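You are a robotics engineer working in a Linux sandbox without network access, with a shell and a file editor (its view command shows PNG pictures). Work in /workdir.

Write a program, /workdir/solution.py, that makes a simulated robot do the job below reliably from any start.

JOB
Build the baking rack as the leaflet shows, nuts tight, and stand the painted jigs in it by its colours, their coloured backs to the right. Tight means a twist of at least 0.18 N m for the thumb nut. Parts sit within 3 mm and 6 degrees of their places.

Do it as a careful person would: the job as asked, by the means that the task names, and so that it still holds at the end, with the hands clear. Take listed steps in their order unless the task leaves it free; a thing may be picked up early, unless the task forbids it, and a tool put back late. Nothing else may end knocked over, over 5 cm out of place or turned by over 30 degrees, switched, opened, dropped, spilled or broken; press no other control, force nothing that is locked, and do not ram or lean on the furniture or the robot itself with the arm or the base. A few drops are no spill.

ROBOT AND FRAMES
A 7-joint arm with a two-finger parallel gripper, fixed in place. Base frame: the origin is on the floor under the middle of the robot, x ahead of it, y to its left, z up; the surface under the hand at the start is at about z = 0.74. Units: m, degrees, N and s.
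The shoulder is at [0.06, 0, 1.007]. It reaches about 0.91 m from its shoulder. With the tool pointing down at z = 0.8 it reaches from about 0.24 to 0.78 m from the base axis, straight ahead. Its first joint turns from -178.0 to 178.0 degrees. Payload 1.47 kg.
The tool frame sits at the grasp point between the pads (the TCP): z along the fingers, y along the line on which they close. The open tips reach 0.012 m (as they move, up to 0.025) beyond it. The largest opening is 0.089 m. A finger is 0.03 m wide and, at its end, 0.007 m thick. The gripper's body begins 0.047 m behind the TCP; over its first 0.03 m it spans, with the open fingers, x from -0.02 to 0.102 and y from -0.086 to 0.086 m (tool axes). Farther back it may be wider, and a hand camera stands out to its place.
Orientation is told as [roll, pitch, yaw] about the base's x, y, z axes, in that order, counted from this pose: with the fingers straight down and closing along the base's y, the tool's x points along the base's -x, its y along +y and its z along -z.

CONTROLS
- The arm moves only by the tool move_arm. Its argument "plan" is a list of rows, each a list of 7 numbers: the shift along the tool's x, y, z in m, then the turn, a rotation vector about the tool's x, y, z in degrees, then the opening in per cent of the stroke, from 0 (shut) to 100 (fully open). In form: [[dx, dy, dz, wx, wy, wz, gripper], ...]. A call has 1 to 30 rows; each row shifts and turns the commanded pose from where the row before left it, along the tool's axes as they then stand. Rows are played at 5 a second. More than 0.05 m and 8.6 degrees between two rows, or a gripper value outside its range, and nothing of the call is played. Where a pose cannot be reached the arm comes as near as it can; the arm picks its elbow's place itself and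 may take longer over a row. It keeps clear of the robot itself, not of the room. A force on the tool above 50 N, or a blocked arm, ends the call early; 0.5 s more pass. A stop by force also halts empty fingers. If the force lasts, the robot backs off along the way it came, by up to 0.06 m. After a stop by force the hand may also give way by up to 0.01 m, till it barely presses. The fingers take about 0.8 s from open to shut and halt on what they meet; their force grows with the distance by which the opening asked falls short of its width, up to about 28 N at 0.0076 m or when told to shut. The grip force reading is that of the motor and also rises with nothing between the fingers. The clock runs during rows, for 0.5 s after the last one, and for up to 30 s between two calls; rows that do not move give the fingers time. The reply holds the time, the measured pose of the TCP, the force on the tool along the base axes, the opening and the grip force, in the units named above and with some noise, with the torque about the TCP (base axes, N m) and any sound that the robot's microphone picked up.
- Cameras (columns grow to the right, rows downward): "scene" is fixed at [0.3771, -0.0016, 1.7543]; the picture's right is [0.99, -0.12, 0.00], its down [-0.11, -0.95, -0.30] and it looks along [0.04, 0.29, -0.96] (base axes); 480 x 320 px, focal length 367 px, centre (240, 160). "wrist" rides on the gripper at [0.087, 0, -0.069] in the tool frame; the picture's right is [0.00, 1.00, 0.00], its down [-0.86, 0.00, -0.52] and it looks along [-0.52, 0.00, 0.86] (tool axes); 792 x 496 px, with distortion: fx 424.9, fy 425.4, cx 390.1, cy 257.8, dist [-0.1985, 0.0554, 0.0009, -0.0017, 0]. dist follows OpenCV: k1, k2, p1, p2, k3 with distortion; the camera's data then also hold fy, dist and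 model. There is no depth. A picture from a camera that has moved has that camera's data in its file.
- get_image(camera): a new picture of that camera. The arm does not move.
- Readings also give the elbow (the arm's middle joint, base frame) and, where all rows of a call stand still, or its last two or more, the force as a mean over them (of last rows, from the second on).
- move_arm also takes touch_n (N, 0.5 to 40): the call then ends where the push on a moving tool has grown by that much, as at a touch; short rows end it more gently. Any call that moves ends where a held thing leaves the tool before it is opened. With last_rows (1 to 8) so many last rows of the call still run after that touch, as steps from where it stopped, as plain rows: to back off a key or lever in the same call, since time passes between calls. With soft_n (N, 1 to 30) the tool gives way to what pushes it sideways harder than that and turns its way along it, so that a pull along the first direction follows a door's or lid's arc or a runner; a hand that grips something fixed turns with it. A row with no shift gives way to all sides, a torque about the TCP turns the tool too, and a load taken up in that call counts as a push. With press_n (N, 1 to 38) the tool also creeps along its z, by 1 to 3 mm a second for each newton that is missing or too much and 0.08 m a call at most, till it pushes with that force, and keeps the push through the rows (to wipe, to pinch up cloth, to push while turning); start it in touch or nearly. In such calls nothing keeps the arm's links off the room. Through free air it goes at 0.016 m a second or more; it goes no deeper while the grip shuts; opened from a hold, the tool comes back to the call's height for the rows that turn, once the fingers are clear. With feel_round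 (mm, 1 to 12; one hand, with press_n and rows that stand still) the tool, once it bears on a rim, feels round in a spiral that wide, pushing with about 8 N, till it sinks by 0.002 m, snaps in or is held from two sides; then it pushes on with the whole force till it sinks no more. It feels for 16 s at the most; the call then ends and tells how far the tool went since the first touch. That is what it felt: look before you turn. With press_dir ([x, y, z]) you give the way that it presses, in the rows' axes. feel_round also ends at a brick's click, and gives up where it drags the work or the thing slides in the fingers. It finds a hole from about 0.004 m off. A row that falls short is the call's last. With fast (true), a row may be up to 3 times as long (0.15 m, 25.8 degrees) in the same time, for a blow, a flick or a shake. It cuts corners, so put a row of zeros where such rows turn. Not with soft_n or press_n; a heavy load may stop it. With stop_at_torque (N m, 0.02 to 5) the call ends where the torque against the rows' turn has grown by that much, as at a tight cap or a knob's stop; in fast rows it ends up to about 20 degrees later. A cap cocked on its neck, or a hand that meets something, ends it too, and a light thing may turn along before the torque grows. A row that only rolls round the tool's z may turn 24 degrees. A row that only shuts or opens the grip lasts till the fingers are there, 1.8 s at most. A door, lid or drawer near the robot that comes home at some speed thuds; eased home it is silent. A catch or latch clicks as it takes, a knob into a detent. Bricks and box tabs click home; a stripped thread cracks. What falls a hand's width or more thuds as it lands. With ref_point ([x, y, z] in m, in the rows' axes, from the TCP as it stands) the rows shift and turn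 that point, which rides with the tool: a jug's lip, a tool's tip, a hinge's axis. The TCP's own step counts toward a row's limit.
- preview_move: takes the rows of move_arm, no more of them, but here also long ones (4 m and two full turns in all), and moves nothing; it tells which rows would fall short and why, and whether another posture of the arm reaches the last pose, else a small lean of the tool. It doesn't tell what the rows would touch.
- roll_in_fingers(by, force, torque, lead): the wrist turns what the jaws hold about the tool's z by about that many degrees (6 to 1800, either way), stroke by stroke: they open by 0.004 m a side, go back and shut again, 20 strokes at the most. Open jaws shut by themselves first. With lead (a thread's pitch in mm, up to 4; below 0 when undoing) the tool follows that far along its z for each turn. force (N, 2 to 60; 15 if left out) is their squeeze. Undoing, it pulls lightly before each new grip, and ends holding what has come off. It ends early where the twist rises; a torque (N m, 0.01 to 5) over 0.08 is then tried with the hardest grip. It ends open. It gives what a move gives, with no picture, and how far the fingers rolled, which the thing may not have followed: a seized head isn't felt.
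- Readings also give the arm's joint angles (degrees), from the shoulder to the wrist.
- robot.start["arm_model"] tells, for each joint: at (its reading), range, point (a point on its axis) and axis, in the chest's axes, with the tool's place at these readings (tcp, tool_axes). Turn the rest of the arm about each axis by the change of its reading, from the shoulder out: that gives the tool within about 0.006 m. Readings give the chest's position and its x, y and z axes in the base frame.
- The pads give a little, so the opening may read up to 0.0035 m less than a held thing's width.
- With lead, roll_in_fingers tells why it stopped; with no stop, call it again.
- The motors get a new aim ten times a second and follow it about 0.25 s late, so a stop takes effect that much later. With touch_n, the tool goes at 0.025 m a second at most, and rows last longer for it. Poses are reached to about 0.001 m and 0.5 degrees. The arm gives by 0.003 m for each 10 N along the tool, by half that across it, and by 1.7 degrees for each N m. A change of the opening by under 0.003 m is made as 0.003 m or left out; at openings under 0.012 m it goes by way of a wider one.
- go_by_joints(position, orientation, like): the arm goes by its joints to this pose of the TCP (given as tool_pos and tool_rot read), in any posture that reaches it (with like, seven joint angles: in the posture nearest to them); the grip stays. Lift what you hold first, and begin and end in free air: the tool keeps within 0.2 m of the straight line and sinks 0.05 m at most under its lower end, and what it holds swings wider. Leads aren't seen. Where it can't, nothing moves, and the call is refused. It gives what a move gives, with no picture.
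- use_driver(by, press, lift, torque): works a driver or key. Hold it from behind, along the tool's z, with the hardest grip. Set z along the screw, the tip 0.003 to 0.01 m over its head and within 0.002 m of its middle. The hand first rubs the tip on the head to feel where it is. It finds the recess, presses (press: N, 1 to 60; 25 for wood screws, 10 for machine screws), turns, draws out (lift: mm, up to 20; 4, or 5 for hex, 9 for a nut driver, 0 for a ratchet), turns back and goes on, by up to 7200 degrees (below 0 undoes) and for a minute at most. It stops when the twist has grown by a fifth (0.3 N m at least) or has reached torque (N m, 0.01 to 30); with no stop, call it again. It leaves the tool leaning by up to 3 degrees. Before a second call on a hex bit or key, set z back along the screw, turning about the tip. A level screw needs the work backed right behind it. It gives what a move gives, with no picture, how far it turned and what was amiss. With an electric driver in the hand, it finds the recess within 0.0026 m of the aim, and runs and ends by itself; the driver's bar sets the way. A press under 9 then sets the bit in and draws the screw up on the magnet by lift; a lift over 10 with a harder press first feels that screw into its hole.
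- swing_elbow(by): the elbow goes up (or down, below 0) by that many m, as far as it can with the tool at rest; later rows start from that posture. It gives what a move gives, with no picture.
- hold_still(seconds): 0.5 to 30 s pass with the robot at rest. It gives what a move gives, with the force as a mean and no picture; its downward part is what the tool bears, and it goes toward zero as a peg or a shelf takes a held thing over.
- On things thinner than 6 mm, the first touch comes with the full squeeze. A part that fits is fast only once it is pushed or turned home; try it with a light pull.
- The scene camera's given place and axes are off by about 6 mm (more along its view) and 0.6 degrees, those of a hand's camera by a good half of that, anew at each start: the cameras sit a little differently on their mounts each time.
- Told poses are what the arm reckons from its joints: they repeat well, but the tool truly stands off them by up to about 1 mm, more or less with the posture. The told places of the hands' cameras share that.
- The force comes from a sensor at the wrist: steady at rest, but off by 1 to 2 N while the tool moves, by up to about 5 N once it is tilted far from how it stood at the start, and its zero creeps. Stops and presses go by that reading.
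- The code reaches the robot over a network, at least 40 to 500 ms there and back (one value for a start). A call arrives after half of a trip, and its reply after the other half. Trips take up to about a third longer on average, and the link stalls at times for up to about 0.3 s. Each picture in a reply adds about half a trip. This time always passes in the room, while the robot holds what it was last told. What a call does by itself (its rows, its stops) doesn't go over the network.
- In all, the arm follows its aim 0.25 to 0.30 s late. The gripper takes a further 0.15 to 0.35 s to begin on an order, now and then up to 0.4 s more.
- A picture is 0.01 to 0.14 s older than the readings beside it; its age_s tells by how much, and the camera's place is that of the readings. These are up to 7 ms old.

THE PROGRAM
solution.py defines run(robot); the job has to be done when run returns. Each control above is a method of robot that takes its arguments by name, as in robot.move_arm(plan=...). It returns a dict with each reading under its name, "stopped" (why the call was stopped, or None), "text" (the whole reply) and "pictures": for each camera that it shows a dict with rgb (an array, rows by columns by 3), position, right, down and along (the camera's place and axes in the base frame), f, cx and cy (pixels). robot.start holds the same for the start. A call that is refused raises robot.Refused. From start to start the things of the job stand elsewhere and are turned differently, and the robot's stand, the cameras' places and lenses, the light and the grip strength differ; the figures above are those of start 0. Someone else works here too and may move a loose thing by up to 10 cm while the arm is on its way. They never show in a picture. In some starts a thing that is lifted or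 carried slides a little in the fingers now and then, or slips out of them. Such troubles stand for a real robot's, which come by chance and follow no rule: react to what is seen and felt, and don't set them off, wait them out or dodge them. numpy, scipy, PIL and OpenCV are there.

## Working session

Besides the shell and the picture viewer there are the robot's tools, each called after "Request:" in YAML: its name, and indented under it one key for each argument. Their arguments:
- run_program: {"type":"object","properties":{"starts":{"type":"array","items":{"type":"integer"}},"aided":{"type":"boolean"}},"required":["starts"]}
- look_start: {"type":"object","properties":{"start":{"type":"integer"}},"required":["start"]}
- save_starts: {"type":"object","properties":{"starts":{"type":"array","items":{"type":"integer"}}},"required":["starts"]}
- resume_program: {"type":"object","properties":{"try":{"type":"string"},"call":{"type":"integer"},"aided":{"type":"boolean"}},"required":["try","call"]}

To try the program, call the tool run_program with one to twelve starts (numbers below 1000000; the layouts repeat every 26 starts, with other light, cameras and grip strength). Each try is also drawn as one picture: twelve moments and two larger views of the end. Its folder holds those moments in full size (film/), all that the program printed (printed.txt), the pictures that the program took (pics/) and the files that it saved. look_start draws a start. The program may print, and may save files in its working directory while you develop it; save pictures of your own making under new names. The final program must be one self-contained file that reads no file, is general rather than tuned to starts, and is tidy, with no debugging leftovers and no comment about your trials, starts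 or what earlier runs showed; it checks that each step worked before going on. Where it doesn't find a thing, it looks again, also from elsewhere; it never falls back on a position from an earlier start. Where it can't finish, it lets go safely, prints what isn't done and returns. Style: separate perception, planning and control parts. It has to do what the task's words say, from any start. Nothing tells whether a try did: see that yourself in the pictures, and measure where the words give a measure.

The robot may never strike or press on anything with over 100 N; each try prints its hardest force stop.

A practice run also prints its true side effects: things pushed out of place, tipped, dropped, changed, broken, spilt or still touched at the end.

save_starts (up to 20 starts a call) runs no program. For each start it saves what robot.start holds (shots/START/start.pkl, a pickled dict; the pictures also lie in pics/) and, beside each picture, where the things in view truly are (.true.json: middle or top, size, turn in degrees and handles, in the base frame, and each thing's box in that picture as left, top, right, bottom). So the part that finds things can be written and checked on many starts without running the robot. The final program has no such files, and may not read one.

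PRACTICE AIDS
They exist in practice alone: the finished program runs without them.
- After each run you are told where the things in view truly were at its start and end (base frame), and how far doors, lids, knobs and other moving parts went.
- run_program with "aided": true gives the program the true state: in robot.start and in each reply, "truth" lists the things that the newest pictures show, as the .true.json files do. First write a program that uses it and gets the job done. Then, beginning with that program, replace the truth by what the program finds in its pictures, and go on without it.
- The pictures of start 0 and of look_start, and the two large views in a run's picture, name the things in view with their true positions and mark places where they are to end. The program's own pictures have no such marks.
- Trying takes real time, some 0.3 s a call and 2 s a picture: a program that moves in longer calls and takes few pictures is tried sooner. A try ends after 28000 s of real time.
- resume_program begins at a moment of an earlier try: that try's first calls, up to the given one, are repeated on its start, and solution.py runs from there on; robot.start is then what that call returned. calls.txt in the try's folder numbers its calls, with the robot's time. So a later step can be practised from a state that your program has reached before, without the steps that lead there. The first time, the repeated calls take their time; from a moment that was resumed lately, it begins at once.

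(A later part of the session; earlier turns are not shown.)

```bash
cd /workdir; cat src/00_head.py src/60_arm.py src/65_looking.py src/70_worker.py
```

```text
"""Builds the baking rack and stands the painted jigs in it.

Perception: a small network labels the pixels of the wrist camera's pictures, and models of the
parts are fitted to the labelled regions.
Planning: grasps, places and routes are enumerated and tried against the arm's reach and the things
that were seen.
Control: guarded moves pick each part up, seat it and check the result.

Lengths are in metres unless they are marked as millimetres; angles are in degrees. A pose is a
4 x 4 matrix.
"""

import base64
import functools
import itertools
from dataclasses import dataclass, field, replace

import cv2
import numpy as np
from scipy.spatial.transform import Rotation

# ======================================================================================
# Control: the arm
# ======================================================================================

class Trouble(Exception):
    """Something did not go as it was planned."""


class NoWay(Trouble):
    """The arm cannot go where it was to go."""


class Stale(Exception):
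    """A picture shows that the things near a spot are not where the plan took them to be."""

    def __init__(self, spot):
        super().__init__()
        self.spot = spot


class Arm:
    """Moves the tool to poses in the base frame and keeps the newest readings."""

    def __init__(self, robot):
        self.robot = robot
        self.kinematics = Kinematics(robot.start)
        self.opening = FULL_OPENING               # as it was last asked for
        self.note(robot.start)
        self.aim = self.tool                      # the commanded pose, from which rows go on

    def note(self, reading):
        self.reading = reading
        self.tool = told_tool_pose(reading)
        self.posture = np.array(reading["joint angles"])
        self.width = reading["width"]
        self.force = np.array(reading["contact_force"])
        self.stopped = reading.get("stopped")

    def call(self, control, **arguments):
        try:
            self.note(getattr(self.robot, control)(**arguments))
        except self.robot.Refused as refusal:
            raise NoWay(f"the robot refused a move ({refusal})") from refusal
        self.aim = self.tool

    def play(self, rows, **options):
        grip = float(np.clip(100 * self.opening / FULL_OPENING, 0, 100))
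        for first in range(0, len(rows), 30):
            self.call("move_arm", plan=[[*map(float, row), grip] for row in rows[first:first + 30]],
                      **options)
            if self.stopped:
                break

    def move(self, *targets, step=0.025, **options):
        """Goes straight from target to target, `step` at most in a row."""
        rows, here = [], self.aim
        for target in targets:
            count = int(max(distance(here[:3, 3], target[:3, 3]) / step, turn_between(here, target) / 6)) + 1
            start = here
            for k in range(count):
                there = blend(start, target, (k + 1) / count)
                change = inverse(here) @ there
                rows.append([*change[:3, 3], *np.degrees(rotvec(change[:3, :3]))])
                here = there
        self.play(rows, **options)
        if not self.stopped and not {"press_n", "soft_n"} & set(options):
            self.aim = here

    def rest(self, count=2, **options):
        self.move(*[self.aim] * count, **options)

    def set_opening(self, opening):
        self.opening = opening
        self.rest(1)

    def swing(self, posture, tool):
        angles = Rotation.from_matrix(tool[:3, :3] @ TOOL_DOWN).as_euler("xyz", degrees=True)
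        self.call("go_by_joints", position=tool[:3, 3].tolist(), orientation=angles.tolist(),
                  like=posture.tolist())
        if not self.stopped:
            self.aim = tool
# ======================================================================================
# Control: travelling and looking
# ======================================================================================

class Scout:
    """Takes the hand about above the things, and keeps the scene up to date with its camera."""

    def __init__(self, robot):
        self.robot, self.arm = robot, Arm(robot)
        self.camera = WristCamera(robot.start)
        self.scene = Scene(self.camera, self.arm.kinematics.shoulder)
        self.held, self.hold = None, None         # the part in the fingers, the tool's pose in its frame

    def picture(self):
        return View(self.camera, self.robot.get_image(camera="wrist")["pictures"]["wrist"])

    def reach(self):
        return Reach(self.arm.kinematics, self.scene.others(self.held), self.scene.table)

    def hand(self):
        width = round(self.arm.width, 3)
        hand = hand_between(width, width)
        return hand.holding(apply(inverse(self.hold), self.held.shape.skin)) if self.held else hand

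    def rise(self):
        """Goes straight up to the travel height."""
        lack = self.scene.table + TRAVEL_HEIGHT - self.hand().lowest(self.arm.aim)
        if lack > 2 * MM:
            self.arm.move(shifted(self.arm.aim, lack * Z))

    def swing(self, posture, tool, splits=3):
        try:
            self.arm.swing(posture, tool)
        except NoWay:
            if not splits:
                raise
            middle = (self.arm.posture + posture) / 2
            self.swing(middle, self.arm.kinematics.tool_at(middle), splits - 1)
            self.swing(posture, tool, splits - 1)
        if self.arm.stopped:
            raise Trouble(f"stopped on the way ({self.arm.stopped})")

    def travel(self, station, reach):
        way = reach.route(self.arm.posture, station.posture, self.hand())
        if way is None:
            raise NoWay("there is no clear way for the arm")
        for posture in way[:-1]:
            self.swing(posture, self.arm.kinematics.tool_at(posture))
        self.swing(station.posture, station.above)

    def views_of(self, target, count=2, span=0.2, headroom=TRAVEL_HEIGHT, earlier=(), near_side=False):
        """Pictures of the target from sides that differ from each other and from the earlier ones."""
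        if self.arm.opening < FULL_OPENING:
            self.arm.set_opening(FULL_OPENING)
        reach, views = self.reach(), list(earlier)
        blocks = Blocks(thing for thing in self.scene.things if distance(thing.centre, target) > 0.03)
        options = reach.viewpoints(self.camera.mount, target, span, headroom, blocks)
        if near_side:
            outward = unit((target - self.arm.kinematics.shoulder) * (1, 1, 0))
            options = [(back, station) for back, station in options if back @ outward < 0.2]

        def cost(option):
            back, station = option
            apart = min((angle_between(back, view.eye - target) for view in views), default=90)
            return station.cost + np.abs(station.posture - self.arm.posture).max() / 100 + max(0, 38 - apart) / 6

        while options and len(views) < len(earlier) + count:
            options.sort(key=cost)
            _, station = options.pop(0)
            try:
                self.travel(station, reach)
            except NoWay:
                continue
            views.append(self.picture())
        return views

    def look_at(self, target, count=2, span=0.2, earlier=()):
        self.scene.update(self.views_of(target, count, span, earlier=earlier))

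    def spot(self, across, away):
        """A point on the table, from the stand along its edges: to the right and away from the robot."""
        stand = self.scene.stand.pose
        side = np.sign(stand[:3, 1] @ (stand[:3, 3] - self.arm.kinematics.shoulder))
        return apply(stand, (side * across, side * away, 0))

    def high_views(self, targets):
        return [view for target in targets for view in self.views_of(target, 2, 0.4, 0.29, near_side=True)]

    def find_stand(self):
        """Looks from high up where the scene camera points and, failing that, all round."""
        overview, shoulder = self.robot.start["pictures"]["scene"], self.arm.kinematics.shoulder
        eye, along = np.array(overview["position"]), np.array(overview["along"])
        aim = eye + along * (self.scene.table - eye[2]) / along[2]
        for turn in (0, 30, -30, 65, -65, 100, -100):
            target = shoulder + rot(Z, turn) @ (aim - shoulder)
            views = self.high_views([target])
            calibrate(self.camera, views, [], (30, 20, 12, 6, 3))
            if self.scene.find_stand(views, target, 0.27):
                return views
        raise Trouble("the stand was not found")

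    def first_survey(self):
        views = self.find_stand()
        views += self.high_views([self.spot(-0.15, 0.02), self.spot(0.33, 0.02)])
        self.scene.find_furniture(views)
        views += self.sweep(0.0, 1)
        self.scene.find_furniture(views)
        self.scene.update(views)

    def sweep(self, offset, count):
        """Pictures of the whole work area."""
        across = np.linspace(-0.26, 0.29, 6) + offset
        spots = [(x, -0.15 + offset) for x in across] + [(x, 0.05 + offset) for x in across[::-1]]
        views = []
        for spot in spots:
            last = views[-1:]
            views += self.views_of(self.spot(*spot), count, 0.27, earlier=last)[len(last):]
        return views
# ======================================================================================
# Control: handling the parts
# ======================================================================================

def unmoved(part, planned):
    """Whether the part is near enough to the pose for which a move was planned."""
    turned = (turn_between(part.pose, planned) / 1.5 if part.shape is JIG
              else turn_between(part.pose, planned) * 4 if part.shape is BAR
              else angle_between(part.pose[:3, 2], planned[:3, 2]))
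    return distance(part.centre, replace(part, pose=planned).centre) < 3 * MM and turned < 8


class Worker(Scout):
    """Carries out single moves. Each one ends with the hand empty and at the travel height."""

    NUT_TORQUE = 0.28         # N m, well over the 0.18 that counts as tight
    THREAD_PITCH = 1.0        # in millimetres
    PROBES = [(0, 0), (0, 1.8), (0, -1.8), (1.8, 0), (-1.8, 0), (0, 3.3), (0, -3.3)]    # in millimetres

    def lower(self, tool, force=5.0, slowly=0.006, via=()):
        """Goes to the pose, feeling for a touch and slowly at the end. Tells how far it stopped short."""
        arm = self.arm
        if distance(arm.aim[:3, 3], tool[:3, 3]) > slowly + 2 * MM:
            back = unit((arm.aim, *via)[-1][:3, 3] - tool[:3, 3])
            arm.move(*via, shifted(tool, slowly * back), step=0.015, touch_n=max(force, 6))
        else:
            arm.stopped = None
        if slowly and not arm.stopped:
            arm.move(tool, step=0.002, touch_n=force)
        self.check_hold()
        return distance(arm.tool[:3, 3], tool[:3, 3]) if arm.stopped else 0.0

    def check_hold(self):
        if self.held and self.arm.width < 6 * MM:
            raise Trouble(f"the {self.held.name} slipped out of the fingers")

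    def approach(self, move):
        """Brings the fingers to just over the part. Gives the tool's pose as the newest pictures have it."""
        arm, scene, part, station = self.arm, self.scene, move.part, move.pick
        planned = part.pose
        if arm.opening < FULL_OPENING:
            arm.set_opening(FULL_OPENING)
        self.travel(station, self.reach())
        self.confirm(part, planned)
        arm.set_opening(station.opening)
        over = shifted(station.tool, 0.025 * way_out(station.tool) + 0.012 * Z)
        if self.lower(over, slowly=0):
            part.failed_picks.append(station.tool)
            raise Trouble(f"something is in the way of the {part.name}")
        self.confirm(part, planned)
        anchor = JIG_HEAD if part.shape is JIG else inverse(planned)[:3] @ station.tool @ (0, 0, 0.015, 1)
        shift = apply(part.pose, anchor) - apply(planned, anchor)
        turn = rotvec(part.pose[:3, :3] @ planned[:3, :3].T)[2] * (abs(planned[2, 2]) < 0.9 or part.shape is BAR)
        swivel = pose(p=apply(planned, anchor)) @ pose(rot(Z, np.degrees(turn))) @ pose(p=-apply(planned, anchor))
        return shifted(swivel @ station.tool, shift * (1, 1, 0) + max(shift[2], 0) * Z)

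    def confirm(self, part, planned):
        """Takes a picture and raises Stale if the plan no longer fits what it shows."""
        changed = self.scene.update([self.picture()])
        if changed or part not in self.scene.things or part.quality < 0.15 or not unmoved(part, planned):
            raise Stale(planned[:3, 3])

    def grip(self, move):
        arm, part = self.arm, move.part
        tool = self.approach(move)
        if self.lower(tool, 4, via=[shifted(tool, 0.025 * way_out(tool))]) > 3.5 * MM:
            part.failed_picks.append(tool)
            raise Trouble(f"the fingers met something beside the {part.name}")
        arm.set_opening(0)
        if abs(arm.width - move.grasp.width) > (5 if part.shape is JIG else 3.5) * MM:
            part.failed_picks.append(tool)
            arm.set_opening(move.pick.opening)
            raise Trouble(f"the fingers missed the {part.name}")
        off = (inverse(tool) @ arm.tool)[:3, 3] * (1, 0, 1)
        return move.grasp.hold @ pose(p=off)

    def let_go(self, opening):
        arm = self.arm
        arm.set_opening(opening)
        if self.held:
            self.held.pose, self.held.views = arm.tool @ inverse(self.hold), []
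        self.held = None
        arm.move(shifted(arm.aim, 0.03 * way_out(arm.aim)), step=0.008)
        self.rise()

    def carry_out(self, move):
        if isinstance(move, Transfer):
            self.transfer(move)
        elif isinstance(move, Tightening):
            self.grip(move)
            self.tighten(move.part, move.goal.pose)
            self.let_go(self.arm.opening)
            self.look_at(move.part.centre, span=0.17)
        elif move.grasp:
            self.pull(move)
        else:
            self.drag(move)

    # ---- sliding

    def drag(self, move):
        arm, part = self.arm, move.part
        tool = self.approach(move)
        if not self.lower(shifted(tool, -4 * MM * Z), 2, 0.012) or arm.tool[2, 3] > tool[2, 3] + 6 * MM:
            part.handled += 1
            raise Trouble(f"the fingers did not come to bear on the {part.name}")
        down = (-arm.tool[2, :3]).tolist()
        arm.rest(3, press_n=3, press_dir=down)
        shift = move.end[:3, 3] - move.pick.tool[:3, 3]
        arm.move(shifted(arm.aim, shift), step=0.004, touch_n=6)
        part.pose, part.views = shifted(part.pose, (arm.tool[:3, 3] - tool[:3, 3]) * (1, 1, 0)), []
        part.handled += 1
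        self.rise()
        self.look_at(part.centre)

    def pull(self, move):
        arm, stand = self.arm, self.scene.stand
        stand.handled += 1
        self.grip(move)
        start = arm.tool
        arm.move(move.end, step=0.003, touch_n=20)
        self.scene.move_large(stand, level(arm.tool @ inverse(start) @ stand.pose, stand.pose[2, 3]))
        self.let_go(move.pick.opening)
        self.look_at(stand.centre, span=0.3)

    # ---- carrying

    def transfer(self, move):
        arm, part = self.arm, move.part
        self.hold = self.grip(move)
        self.held = part
        part.handled += 1
        arm.move(shifted(arm.aim, 0.03 * Z), step=0.005, touch_n=12)
        self.check_hold()
        if arm.stopped:
            part.failed_picks.append(move.pick.tool)
            self.let_go(move.pick.opening)
            raise Trouble(f"the {part.name} is caught on something")
        self.rise()
        self.look_at_held()
        goal = self.deliver(move.grasp.width, [move.goal], move.choices)
        if goal is None:
            raise Trouble(f"the {part.name} would not go into its place")
        self.look_at(part.centre, span=0.17)

    def look_at_held(self):
        self.check_hold()
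        view = self.picture()
        self.hold, self.held.quality = find_hold(view, self.held.shape, self.hold)
        self.held.pose = view.tool @ inverse(self.hold)
        self.scene.update([view], self.held)

    def deliver(self, width, *choices, attempts=4):
        """Takes the held part to the best goal that the first workable choice offers and leaves it."""
        part = self.held
        for _ in range(attempts):
            planner = Planner(self.arm.kinematics, part, self.scene.others(part), self.scene.table)
            grasp = Grasp(self.hold, width)
            placings = (planner.placing(grasp, goals) for goals in choices)
            goal, station = next(filter(None, placings), (None, None))
            if goal is None:
                return None
            self.travel(station, planner.reach)
            self.check_hold()
            if not self.lower(shifted(station.tool, (goal.depth + 0.014) * Z), slowly=0):
                self.look_at_held()
                tool = goal.pose @ self.hold
                if (distance(tool[:3, 3], station.tool[:3, 3]) < 5 * MM and turn_between(tool, station.tool) < 10
                        and self.seat(goal, tool)):
                    if goal.final and part.shape is NUT:
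                        self.tighten(part, goal.pose)
                    self.let_go(max(station.opening, self.arm.opening))
                    if goal.base:
                        part.pose = goal.pose @ (inverse(JIG_ENTERING) @ JIG_IN_SLOT if part.shape is JIG else np.eye(4))
                    return goal
            self.rise()
            self.look_at_held()
        return None

    def seat(self, goal, tool):
        """Lowers the held part to its goal. Tells whether it may be let go."""
        if goal.base is None:
            return self.lower(shifted(tool, -MM * Z), 3) < 8 * MM
        if self.held.shape is JIG:
            return self.probe(goal, tool, 0, goal.depth - 8 * MM, 5)
        if self.held.shape is NUT:
            return self.probe(goal, tool, THREAD_START - 3 * MM, (THREAD_START + goal.depth) / 2, 2.5)
        return self.onto_studs(goal, tool)

    def probe(self, goal, tool, lowest, entered, force):
        """Feels for the way in at spots round the aim, till the part comes lower than `entered`."""
        arm = self.arm
        for x, y in self.PROBES:
            aim = shifted(tool, goal.pose[:3, :3] @ (x * MM, y * MM, 0) * (1, 1, 0))
            clear = shifted(aim, (goal.depth + 4 * MM) * Z)
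            arm.move(shifted(arm.aim, (clear[2, 3] - arm.aim[2, 3]) * Z), clear, step=0.005, touch_n=8)
            self.lower(shifted(aim, lowest * Z), force, goal.depth + 4 * MM)
            if arm.tool[2, 3] - tool[2, 3] < entered:
                return True
        return False

    def onto_studs(self, goal, tool):
        arm = self.arm
        arm.move(shifted(tool, (goal.depth + 4 * MM) * Z), step=0.005, touch_n=5)
        if self.lower(shifted(tool, (goal.depth - 7 * MM) * Z), 5, 0.012) > 2.5 * MM:
            arm.rest(3, press_n=5, feel_round=3, press_dir=(-arm.tool[2, :3]).tolist())
            self.check_hold()
            if arm.tool[2, 3] - tool[2, 3] > goal.depth - 2 * MM:
                return False
        self.lower(shifted(arm.aim, (tool[2, 3] + 0.5 * MM - arm.aim[2, 3]) * Z), 7, 0.004)
        return arm.tool[2, 3] - tool[2, 3] < goal.depth - 7 * MM

    def tighten(self, nut, seat):
        """Runs the nut down its stud until it takes the torque. The hand is round the nut."""
        arm = self.arm
        square = pose(axes_from(-Z, arm.tool[:3, 0]), (*seat[:2, 3], arm.tool[2, 3]))
        if distance(square[:3, 3], arm.tool[:3, 3]) > 2.5 * MM or turn_between(square, arm.tool) > 2.5:
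            arm.set_opening((NUT_WIDTH + 9) * MM)
            arm.move(square, step=0.002)
            arm.set_opening(0)
        arm.rest(3, press_n=4)
        self.held = None
        for _ in range(4):
            arm.call("roll_in_fingers", by=1080, force=15, torque=self.NUT_TORQUE, lead=self.THREAD_PITCH)
            arm.opening = arm.width
            if arm.stopped or arm.tool[2, 3] < square[2, 3] - THREAD_START - 2.5 * MM:
                break
        nut.tight = "torque asked for" in (arm.stopped or "")
        nut.pose, nut.views = seat, []

    def recover(self):
        """After a mishap: sets down what the hand holds, clears off and looks at what is where."""
        arm, scene = self.arm, self.scene
        spot = np.append(arm.tool[:2, 3], scene.table)
        if self.held and arm.width > 6 * MM:
            part = self.held
            self.rise()
            self.held.pose = arm.tool @ inverse(self.hold)
            planner = Planner(arm.kinematics, part, scene.others(part), scene.table)
            if self.deliver(round(arm.width, 3), table_goals(scene, planner)) is None:
                self.lower(shifted(arm.aim, (scene.table - self.hand().lowest(arm.aim)) * Z), 3)
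                self.let_go(arm.width + 9 * MM)
            spot = part.centre
        elif self.held:
            scene.things.remove(self.held)
            self.held = None
        self.rise()
        self.look_at(spot, 3, 0.25)
```

```bash
cd /workdir; cat src/80_job.py dev.py oracle.py src/45_scene.py
```

```text
# ======================================================================================
# The job
# ======================================================================================

class Job:
    MOVES_PER_PLACE = 14

    def __init__(self, robot):
        self.worker = Worker(robot)
        self.scene, self.steps = self.worker.scene, leaflet_steps()
        self.moves = {place: 0 for step in self.steps for place in step}
        self.strategy, self.searches = None, 0

    def do(self):
        self.worker.first_survey()
        self.strategy = Strategy(self.worker.arm.kinematics, self.scene, self.steps)
        for _ in range(3):
            for step in self.steps:
                if not self.complete(step) and step[0].shape is not JIG:
                    return
            if self.check_rack():
                return

    def complete(self, step):
        while True:
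            self.take_stock(step)
            places = [place for place in step if not place.part and self.moves[place] < self.MOVES_PER_PLACE]
            if not places:
                return all(place.part for place in step)
            place = self.strategy.next_place(places)
            self.moves[place] += 1
            try:
                self.work_toward(place)
            except Stale as stale:
                self.moves[place] -= 0.5
                self.safely(self.worker.rise)
                self.safely(self.worker.look_at, stale.spot, 2, 0.22)
            except Trouble as trouble:
                print(f"{place.name}: {trouble}")
                self.safely(self.worker.recover)

    def safely(self, action, *arguments):
        try:
            action(*arguments)
        except Trouble as trouble:
            print(f"while sorting that out: {trouble}")
            self.worker.recover()

    def work_toward(self, place):
        if self.scene.missing() > self.scene.lost or not any(map(place.takes, self.scene.things)):
            self.search()
        move = self.strategy.next_move(place)
        if move:
            self.worker.carry_out(move)
            return
        self.moves[place] += 3
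        for part in list(filter(place.takes, self.scene.things)):
            self.worker.look_at(part.centre, 3, 0.17)
        print(f"{place.name}: no move was found")

    def search(self):
        """Looks the whole work area over for missing parts, from other points each time."""
        self.searches += 1
        self.scene.update(self.worker.sweep(0.03 * np.sin(2.4 * self.searches), 1))
        self.scene.lost = self.scene.missing()

    def take_stock(self, step):
        """Counts the parts that have been seen to sit at places of this step as built in."""
        for place in step:
            for part in filter(place.takes, self.scene.things):
                if (not place.part and part.views and misfit(part, place, self.scene.stand) < 1
                        and (part.shape is not NUT or part.tight)):
                    place.part, part.built_in = part, True
                    part.pose = seated(part, place, self.scene.stand)

    def check_rack(self):
        """Looks the finished rack over. Tells whether all jigs still stand in their places."""
        rows = [step for step in self.steps if step[0].shape is JIG]
        for place in itertools.chain(*rows):
            if place.part:
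                place.part.built_in, place.part = False, None
        self.worker.look_at(self.scene.stand.centre + 0.07 * Z, 4, 0.2)
        for row in rows:
            self.take_stock(row)
        return all(place.part for place in itertools.chain(*rows))

    def leave(self):
        """Lets go, takes the hand clear and tells what is not done."""
        if self.worker.held:
            self.safely(self.worker.recover)
        self.worker.rise()
        undone = [place.name for step in self.steps for place in step if not place.part]
        print("Not done: " + ", ".join(undone) if undone else "The rack is built and all jigs stand in it.")


def run(robot):
    job = Job(robot)
    try:
        job.do()
    except Trouble as trouble:
        print(f"Giving up: {trouble}")
    job.leave()
import os,pickle,time,traceback,sys,json
cv2.setNumThreads(1)
_J=open('joints.txt','w',buffering=1);_T=open('trace.txt','w',buffering=1);_LOG=[];_W=[None];_c0=time.process_time()
def tr(*a):
    w=_W[0];print('%4.0f %3.0f'%(w.arm.reading['t'] if w else 0,time.process_time()-_c0),*a,file=_T)
def mmv(v): return (np.asarray(v)*1e3).round(1).tolist()
def tilt(T): return round(np.degrees(np.arccos(-T[2,2]*.9999)))
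def desc(p):
    if p is None: return 'None'
    n=f'{p.part.name}@{mmv(apply(inverse(_W[0].scene.stand.pose),p.part.centre))} up{p.part.pose[2,2]:.2f} q{p.part.quality:.2f} '
    if isinstance(p,Slide): return n+f"{'pull' if p.grasp else 'drag'}{distance(p.end[:3,3],p.pick.tool[:3,3])*1e3:.0f}/{p.cost:.1f}"
    if isinstance(p,Tightening): return n+'tighten'
    return n+f"{'F' if p.goal.final else p.goal.base.shape.name[0].upper() if p.goal.base else 'T'}{tilt(p.pick.tool)}>{tilt(p.place.tool)}/{p.cost:.1f} {p.grasp.family[:2]} pad{PAD_POINTS[p.grasp.family[2]].tolist()} open{(p.pick.opening-p.grasp.width)*1e3:.0f}"
def wrap(cls,name,after):
    f=getattr(cls,name)
    def g(self,*a,**k):
        try: r=f(self,*a,**k)
        except (Trouble,Stale) as e:
            if not getattr(e,'seen',0): e.seen=1;tr('  !!',name,type(e).__name__,e)
            raise
        after(self,r,*a,**k);return r
    setattr(cls,name,g)
def snap(w): return [(t.name,t.pose.copy(),t.built_in,t is w.held,t.quality,id(t)) for t in w.scene.things]
def _pic(w,v):
    v.n=len(_LOG);_LOG.append(dict(t=w.arm.reading['t'],told=v.told,tool=v.tool,width=w.arm.width,corr=w.camera.correction,before=snap(w),hold=w.hold if w.held else None,truth=_TR[0],caller=sys._getframe(2).f_code.co_name,table=w.scene.table,posture=w.arm.posture))
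wrap(Scout,'picture',_pic)
_up=Scene.update
def _update(sc,views,held=None):
    old={t:t.centre.copy() for t in sc.things};r=_up(sc,views,held);w=_W[0]
    msg=[f'-{t.name}' for t in old if t not in sc.things]+[f'+{t.name}{mmv(apply(inverse(sc.stand.pose),t.centre))}q{t.quality:.2f}' for t in sc.things if t not in old]+[f'~{t.name}{mmv(t.centre-old[t])}q{t.quality:.2f}' for t in sc.things if t in old and distance(t.centre,old[t])>1.2e-3]
    tr('    see',[v.n for v in views][::max(1,len(views)-1)],'stand q%.2f'%sc.stand.quality,*msg)
    for v in views: _LOG[v.n]['after']=snap(w)
    if len(views)>1: pickle.dump(_LOG,open('log.pkl','wb'))
    return r
Scene.update=_update
_fh=find_hold
def find_hold(view,shape,hold):
    h,q=_fh(view,shape,hold);A,B=inverse(hold),inverse(h);c=JIG_HEAD if shape is JIG else np.zeros(3)
    tr('    hold',view.n,mmv(apply(B,c)-apply(A,c)),np.degrees(rotvec(B[:3,:3]@A[:3,:3].T)).round(1).tolist(),'q%.2f'%q)
    return (hold,q) if os.path.exists('/workdir/NOHOLD') else (h,q)
wrap(Strategy,'next_move',lambda s,r,pl:tr('PLAN',pl.name,'::',desc(r)))
wrap(Worker,'lower',lambda s,r,*a,**k:r and tr('    lower short',round(r*1e3,1),s.arm.force.round(1).tolist(),sys._getframe(2).f_code.co_name))
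wrap(Worker,'grip',lambda s,r,m:tr('  grip w%.1f f%.0f'%(s.arm.width*1e3,s.arm.reading['grasp_force'])))
wrap(Worker,'seat',lambda s,r,g,t:tr('  seat',r,mmv(s.arm.tool[:3,3]-t[:3,3]),s.arm.force.round(1).tolist()))
wrap(Worker,'transfer',lambda s,r,m:m.goal.final and tr('  result',mmv(apply(inverse(s.scene.stand.pose),m.part.centre)),'q%.2f'%m.part.quality,'misfit %.2f'%min(misfit(m.part,p,s.scene.stand) for st in leaflet_steps() for p in st if p.shape is m.part.shape)))
for n in('approach','travel','recover','drag','pull','deliver'): wrap(Worker,n,lambda *a,**k:0)
_call=Arm.call
def _c(a,control,**k):
    z=a.tool[2,3];q0=a.posture
    try: _call(a,control,**k)
    except Trouble as e:
        if control=='go_by_joints': print('NO',q0.round().tolist(),np.round(k['like']).tolist(),str(e)[25:60],file=_J)
        raise
    if control=='go_by_joints': print('OK',q0.round().tolist(),np.round(k['like']).tolist(),a.posture.round().tolist(),file=_J)
    if control=='roll_in_fingers': tr('    roll',a.reading.get('fingers rolled'),'dz%.1f'%((a.tool[2,3]-z)*1e3),a.stopped)
    elif 'feel_round' in k: tr('    feel dz%.1f'%((a.tool[2,3]-z)*1e3),a.stopped)
    elif a.stopped and 'touch_n' not in k: tr('    stop',control,a.stopped)
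Arm.call=_c
wrap(Job,'search',lambda s,r:tr('SEARCH lost',s.scene.lost))
wrap(Scout,'first_survey',lambda s,r:tr('SURVEY',mmv(s.camera.correction[:3,3]),np.degrees(rotvec(s.camera.correction[:3,:3])).round(2),'table %.1f'%(s.scene.table*1e3),'missing',s.scene.missing(),[(t.name,round(float(t.quality),2)) for t in s.scene.things if t.shape not in SMALL_PARTS]))
_TR=[None]
def run(robot):
    _gi=robot.get_image
    def gi(**k):
        r=_gi(**k);_TR[0]=r.get('truth');return r
    robot.get_image=gi
    job=Job(robot);_W[0]=job.worker
    try:
        try: job.do()
        except Trouble as e: print('Giving up',e)
        job.leave()
    except Exception: tr(traceback.format_exc());print(traceback.format_exc()[-300:])
    pickle.dump(_LOG,open('log.pkl','wb'));tr('END');print('cpu %.0f pics %d'%(time.process_time()-_c0,len(_LOG)))

from scipy.optimize import linear_sum_assignment
_SH={'stand':STAND,'bar':BAR,'holder':HOLDER,'board':PEG_BOARD,'board2':OTHER_BOARD,'leaflet':LEAFLET,'short':SHORT_SPACER,'long':LONG_SPACER,'nut':NUT}
def mid(t): return apply(t.pose,(0,0,{BAR:.014,STAND:.039}.get(t.shape,0)))
def tname(t): return {BAR:'slotted bar',STAND:'baking stand',NUT:'thumb nut'}.get(t.shape,t.name.replace('jig','bait fish jig'))
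def truth_of(part):
    sc=_W[0].scene;a=[t for t in sc.things if t.name==part.name];b=[t for t in _TR[0] if t['name']==tname(part)]
    if not b: return None
    i,j=linear_sum_assignment([[np.sqrt(distance(mid(t),u['centre'])) for u in b] for t in a])
    return next((b[y] for x,y in zip(i,j) if a[x] is part),None)
_fs=Scout.first_survey
def _ofs(w):
    _fs(w);sc=w.scene;A=pickle.load(open('/workdir/fit2.pkl','rb'))
    tb=[np.array(t['centre']) for t in _TR[0] if t['name'] in('slotted bar','baking stand')]
    i=min(A,key=lambda i:sum(min(distance(T[:2,3],c[:2]) for c in tb) for k,T,s in A[i] if k in('bar','stand')))
    th=[Thing(_SH.get(k,JIG),T.copy(),'' if k in _SH else k) for k,T,s in A[i] if not(k=='nut' and s<.45)]
    L=[t for t in th if t.shape is LEAFLET][0];th.append(Thing(LEAFLET,L.pose@pose(p=(.62,0,0))))
    sc.things=th;sc.stand=sc.all(STAND)[0];sc.table=float(np.mean([t.pose[2,3] for t in th if t.shape in(STAND,BAR,HOLDER)]))
    for t in th:
        if t.shape in SMALL_PARTS and t.shape is not JIG: sc.settle(t)
    sc.lost=sc.missing();tr('ORACLE layout',i,'table %.1f'%(sc.table*1e3),[(t.name,round(distance(mid(t),u['centre'])*1e3,1)) for t in th if (u:=truth_of(t)) and distance(mid(t),u['centre'])>1.5e-3])
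    _ON[0]=1
Scout.first_survey=_ofs;_ON=[0]
_fp=Scene.follow_part
def _ofp(sc,part,views):
    if not _ON[0]: return _fp(sc,part,views)
    u=truth_of(part);part.quality=1
    if u is None and (part.handled==0 or part.tight) or u and distance(mid(part),u['centre'])<2e-3:
        part.views=part.views or views[:2];return False
    if u is None: return _fp(sc,part,views)
    old=part.pose;start=shifted(old,u['centre']-mid(part));B=Blocks(sc.others(part));V=nearest_views(views,np.array(u['centre']),B,4);part.pose=start
    if V:
        fits=[fit(V,part.shape,start,blocks=B)]+([search_pose(V,part.shape,part.centre,B)] if len(V)>1 else [])
        fits=[f for f in fits if distance(f[0][:3,3],u['centre'])<2e-3 and f[1].quality>.2]
        if fits: part.pose=max(fits,key=lambda f:f[1].quality)[0]
    sc.settle(part);part.pose=shifted(part.pose,u['centre']-mid(part)) if distance(mid(part),u['centre'])>1.9e-3 else part.pose
    part.views=V;return distance(old[:3,3],part.pose[:3,3])>3e-3
Scene.follow_part=_ofp
_fl=Scene.follow_large
def _ofl(sc,t,views):
    u=truth_of(t) if _ON[0] else None
    if not _ON[0]: return _fl(sc,t,views)
    if u is None or distance(mid(t),u['centre'])<1.3e-3 and not(t is sc.stand and t.handled):
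        t.views=t.views or views[:1];return False
    if distance(mid(t),u['centre'])>4e-3 and u['tilt']<3:
        y=heading(t.pose[:3,0]);y+=(u['yaw']-y+90)%180-90;sc.move_large(t,flat_pose(*u['centre'][:2],t.pose[2,3]+u['centre'][2]-mid(t)[2],y));_fl(sc,t,views);return True
    return _fl(sc,t,views)
Scene.follow_large=_ofl
_lm=Scene.look_for_more
def _olm(sc,views):
    if not _ON[0] or sc.missing()>sc.lost or len(sc.all(NUT))<4: _lm(sc,views)
Scene.look_for_more=_olm
_fh2=find_hold
def find_hold(view,shape,hold):
    h,q=_fh2(view,shape,hold);w=_W[0];w.held.pose=view.tool@inverse(hold);u=truth_of(w.held)
    if u is None: return (h if q>.55 else hold),q
    e0=u['centre']-mid(w.held);e1=u['centre']-mid(replace(w.held,pose=view.tool@inverse(h)))
    tr('      true',mmv(e0),mmv(e1),u['tilt'],round(angle_between(w.held.pose[:3,2],Z)))
    if np.linalg.norm(e0)<2e-3: return hold,q
    if np.linalg.norm(e1)<2e-3: return h,q
    return inverse(shifted(w.held.pose,e0))@view.tool,q
_rec=Worker.recover
def _orec(w):
    if w.held and w.arm.width<6e-3 and truth_of(w.held): w.held=None
    _rec(w)
Worker.recover=_orec
# ======================================================================================
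# Perception: the scene
# ======================================================================================

PART_COUNTS = {BAR: 2, LONG_SPACER: 2, SHORT_SPACER: 2, NUT: 4, JIG: 10}
BACKGROUND = FLOOR | TABLE | WOOD | PAPER | PLATE | BRIGHT_METAL | FLANK
ON_THE_TABLE = trust((2 * MM, 2 * MM, 0.1 * MM), (0.02, 0.02, 1))
FAR_ON_THE_TABLE = trust((15 * MM, 15 * MM, 0.1 * MM), (0.02, 0.02, 10))


def bare_share(views, part, blocks):
    """The share of the part's visible surface at whose place the views show the background."""
    points, normals = apply(part.pose, part.shape.marks), part.shape.mark_normals @ part.pose[:3, :3].T
    bare = total = 0
    for view in views:
        pixels, seen = view.unhidden(points, blocks)
        seen &= normals @ unit(view.eye - part.centre) > 0.3
        bare += np.count_nonzero(view.label_at(pixels[seen]) & BACKGROUND)
        total += np.count_nonzero(seen)
    return bare / (total + 5)


def find_hold(view, shape, hold):
    """The tool's pose in the frame of the part that it holds, and how well the picture bears it out."""
    start, axes = view.tool @ inverse(hold), view.tool[:3, :3]
    place, evidence = fit([view], shape, start, trust((0.5 * MM, 0.3 * MM, 0.5 * MM), (0.4, 1, 0.6), axes), (6, 4, 3))
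    to_beat = max(evidence.quality + 0.08, GOOD_FIT + 0.1)
    for turn, slide in ((0, 0), (0, 5), (15, 0), (-15, 0)):
        pivot = view.tool @ pose(p=0.015 * Z)
        slid = shifted(pivot @ pose(rot(Y, turn)) @ inverse(pivot) @ start, -slide * MM * Z)
        spin = 8 if shape is JIG else 0.6
        other = fit([view], shape, slid, trust((3 * MM, 0.3 * MM, 4 * MM), (1, 12, spin), axes), (20, 14, 9, 6, 4, 3))
        if other[1].quality > to_beat:
            (place, evidence), to_beat = other, other[1].quality
        if evidence.quality > 0.6:
            break
    return inverse(place) @ view.tool if evidence.quality > GOOD_FIT else hold, evidence.quality


class Scene:
    """Where all things are, as far as the pictures have shown."""

    def __init__(self, camera, robot):
        self.camera, self.robot = camera, robot
        self.table = NOMINAL_TABLE_HEIGHT
        self.things, self.stand, self.table_map = [], None, None
        self.lost = 0                             # how many parts the last search did not find

    def all(self, shape):
        return [thing for thing in self.things if thing.shape is shape]

    def others(self, *things):
        return [thing for thing in self.things if thing not in things]

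    def missing(self):
        return sum(max(0, count - len(self.all(shape))) for shape, count in PART_COUNTS.items())

    def on_table(self, points):
        return self.table_map.at(points) > 0.018

    def in_work_area(self, points):
        inside = (self.table_map.at(points) > -0.02) & (np.linalg.norm(points - self.stand.centre, axis=-1) < 0.48)
        for board in self.all(OTHER_BOARD):
            inside &= (np.abs(apply(inverse(board.pose), points))[..., :2] > (0.064, 0.125)).any(axis=-1)
        for leaflet in self.all(LEAFLET):
            x, y, z = np.moveaxis(apply(inverse(leaflet.pose), points), -1, 0)
            inside &= (np.abs(x) > 0.21) | (y < 0.577 * z - 0.003)
        return inside

    # ---- the first survey

    def find_stand(self, views, centre, radius):
        stands = [stand for stand in find_large(views, STAND, self.table, centre, radius) if stand.quality > 0.05]
        if stands:
            self.things, self.stand = stands[:1], stands[0]
        return bool(stands)

    def find_furniture(self, views):
        """Finds the large things round the stand, and with them the camera's true place."""
        def find(shape, tries, radius=0.42):
            return find_large(views, shape, self.table, self.stand.centre, radius, tries)

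        exact = [self.stand] + find(HOLDER, 1) + [bar for bar in find(BAR, 3) if bar.quality > 0.1][:2]
        calibrate(self.camera, views, exact, (8, 6, 4, 3, 3))
        self.table = float(np.mean([thing.pose[2, 3] for thing in exact]))
        boards = sorted(find(PEG_BOARD, 2, 0.55), key=lambda board: distance(board.centre, self.stand.centre))
        for board in boards[1:]:
            board.shape = OTHER_BOARD
            board.pose = fit(views, OTHER_BOARD, board.pose, LEVEL, (16, 10, 6))[0]
        leaflets = [leaflet for leaflet in find(LEAFLET, 2, 0.8) if
                    leaflet.pose[:3, 1] @ unit(self.stand.centre - self.robot) > 0.5]
        self.things = exact + boards + leaflets
        self.map_table(views)

    def map_table(self, views):
        """Maps how far each spot lies inside the table's edge."""
        plan = PlanMap(views, TABLE | WOOD, self.table, self.stand.centre, 0.55, FLOOR | PLATE | FINGER)
        wood = cv2.morphologyEx(np.uint8(plan.values > 0.3), cv2.MORPH_OPEN, np.ones((3, 3), np.uint8))
        _, parts, stats, _ = cv2.connectedComponentsWithStats(wood)
        largest = parts == 1 + stats[1:, cv2.CC_STAT_AREA].argmax()
        top = cv2.fillConvexPoly(np.zeros_like(wood), cv2.convexHull(cv2.findNonZero(np.uint8(largest))), 1)
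        inward, outward = (cv2.distanceTransform(mask, cv2.DIST_L2, 5) for mask in (top, 1 - top))
        plan.values = (inward - outward) * plan.CELL
        self.table_map = plan

    # ---- keeping up with changes

    def update(self, views, held=None):
        """Brings the things into line with new views. Tells whether one of them had moved or gone."""
        changed = False
        for thing in self.others(held):
            if thing.shape in (STAND, HOLDER, BAR) and not thing.built_in:
                changed |= self.follow_large(thing, views)
        for part in self.others(held):
            if part.shape in SMALL_PARTS and not part.built_in:
                changed |= self.follow_part(part, views)
        if len(views) > 1:
            self.look_for_more(views)
        return changed

    def look_for_more(self, views):
        if len(self.all(BAR)) < PART_COUNTS[BAR]:
            for bar in find_large(views, BAR, self.table, self.stand.centre, 0.42, 3):
                if bar.quality > GOOD_FIT and all(distance(bar.centre, other.centre) > 0.015
                                                  for other in self.all(BAR)):
                    self.things.append(bar)
        shapes = [shape for shape in SMALL_PARTS if len(self.all(shape)) < PART_COUNTS[shape]]
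        for part in discover(views, self.things, shapes, self.table, self.in_work_area):
            self.settle(part)
            self.things.append(part)

    def move_large(self, thing, place):
        """Moves a large thing, and with the stand all that is built onto it."""
        motion = place @ inverse(thing.pose)
        for rider in self.things:
            if rider is thing or (rider.built_in and thing is self.stand):
                rider.pose = motion @ rider.pose

    def follow_large(self, thing, views):
        bars = [bar for bar in self.all(BAR) if bar.built_in and thing is self.stand]
        riders = [(BAR, inverse(thing.pose) @ bar.pose) for bar in bars]
        blocks = Blocks(self.others(thing))
        lifted = thing.shape is BAR and (thing.pose[2, 3] > self.table + 2 * MM or not thing.views)

        def refit(start, prior, reaches):
            return fit(views, thing.shape, start, trust(3 * MM, 2) if lifted else prior, reaches, blocks, riders)

        place, evidence = refit(thing.pose, ON_THE_TABLE, (8, 5, 3, 3))
        if evidence.seen < 60:
            return False
        if evidence.quality < GOOD_FIT:
            starts = [thing.pose]
            if len(views) > 1:
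                starts += [found.pose for found in find_large(views, thing.shape, self.table, thing.centre, 0.13)
                           if all(distance(found.centre, other.centre) > 0.015 for other in self.others(thing))]
            far = max((refit(start, FAR_ON_THE_TABLE, (24, 16, 10, 6, 4, 3)) for start in starts),
                      key=lambda result: result[1].quality)
            if far[1].quality > max(GOOD_FIT, evidence.quality + 0.25):
                place, evidence = far
        thing.quality = evidence.quality
        if evidence.quality < GOOD_FIT:
            if thing.shape is BAR and evidence.quality < 0 and len(views) > 1:
                self.things.remove(thing)
            return evidence.quality < -0.1
        if place[2, 3] < self.table + 2 * MM and place[2, 2] > 0.998:
            place = level(place, place[2, 3])
        rim = thing.skin[::50]
        moved = np.linalg.norm(apply(place @ inverse(thing.pose), rim) - rim, axis=1).max()
        self.move_large(thing, place)
        thing.views = views[:1]
        return moved > 3 * MM

    def follow_part(self, part, views):
        blocks = Blocks(self.others(part))
        showing = [view for view in nearest_views(views, part.centre, blocks, 4)
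                   if distance(view.eye, part.centre) < (0.45 if len(views) > 1 else 0.3)]
        if not showing:
            return False
        before = part.centre
        together = nearest_views(showing + part.views, part.centre, None, 4)
        place, _ = fit(together, part.shape, part.pose, reaches=(7, 5, 3, 3), blocks=blocks)
        agreed = fit(showing, part.shape, place, reaches=(3,), blocks=blocks)[1]
        fresh, alone = place, agreed
        if agreed.quality < 0.65 and len(together) > len(showing):
            fresh, alone = fit(showing, part.shape, part.pose, reaches=(14, 9, 6, 4, 3), blocks=blocks)
        if alone.quality < GOOD_FIT + 0.1 and len(showing) > 1:
            fresh, alone = max((fresh, alone), search_pose(showing, part.shape, part.centre, blocks),
                               key=lambda result: result[1].quality - 0.1 * (result[1] is not alone))
        apart = all(distance(replace(part, pose=fresh).centre, other.centre) > 0.008
                    for other in self.others(part) if other.shape in SMALL_PARTS)
        if agreed.quality > max(GOOD_FIT, alone.quality - 0.15):
            part.pose, part.views, part.quality = place, together, agreed.quality
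        elif alone.quality > GOOD_FIT + 0.1 and alone.seen > 25 and apart:
            part.pose, part.views, part.quality = fresh, showing, alone.quality
        elif bare_share(showing, part, blocks) > 0.35:
            self.things.remove(part)
            return True
        else:
            part.views, part.quality = part.views or showing, agreed.quality
        if part.shape is JIG and len(part.views) > 1 and part.quality > GOOD_FIT:
            part.colour = jig_colour(part.views, part.pose)
        self.settle(part)
        return distance(before, part.centre) > 3 * MM

    def slots(self):
        """The mouths of all slots, each way round, with the thing that they are in."""
        mouths = [(holder, (x, y, HOLDER_HEIGHT)) for holder in self.all(HOLDER) for x, y in HOLDER_SLOTS]
        mouths += [(bar, (x, 0, BAR_HEIGHT)) for bar in self.all(BAR) for x in BAR_SLOTS]
        return [(base, pose(rot(Z, turn), np.array(at) * MM)) for base, at in mouths for turn in (0, 180)]

    def ground_under(self, part):
        ground = self.table
        for thing in self.others(part):
            if thing.shape not in (*SMALL_PARTS, LEAFLET):
                for place, half in thing.shape.boxes:
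                    local = apply(inverse(thing.pose @ place), part.centre)
                    if (np.abs(local[:2]) < half[:2]).all() and local[2] > half[2]:
                        ground = max(ground, part.centre[2] - local[2] + half[2])
        return ground

    def settle(self, part):
        """A part that nearly rests on a level top, or stands in a slot, is taken to do so exactly."""
        gap, axis = part.skin[:, 2].min() - self.ground_under(part), part.pose[:3, 2]
        if part.shape is JIG and axis[2] > 0.9:
            for base, mouth in self.slots():
                seat = base.pose @ mouth @ JIG_IN_SLOT
                if distance(apply(seat, JIG_HEAD), part.centre) < 8 * MM and turn_between(seat, part.pose) < 40:
                    turn = turn_onto(seat[:3, 2], axis) @ seat[:3, :3]
                    part.pose = pose(turn, part.centre - turn @ JIG_HEAD)
        elif abs(gap) < 3 * MM:
            if part.shape is not JIG and abs(axis[2]) > 0.988:
                part.pose = pose(turn_onto(axis, Z * np.sign(axis[2])) @ part.pose[:3, :3], part.pose[:3, 3])
            if part.shape is not JIG or gap < 0:
                part.pose = shifted(part.pose, (self.ground_under(part) - part.skin[:, 2].min()) * Z)
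```

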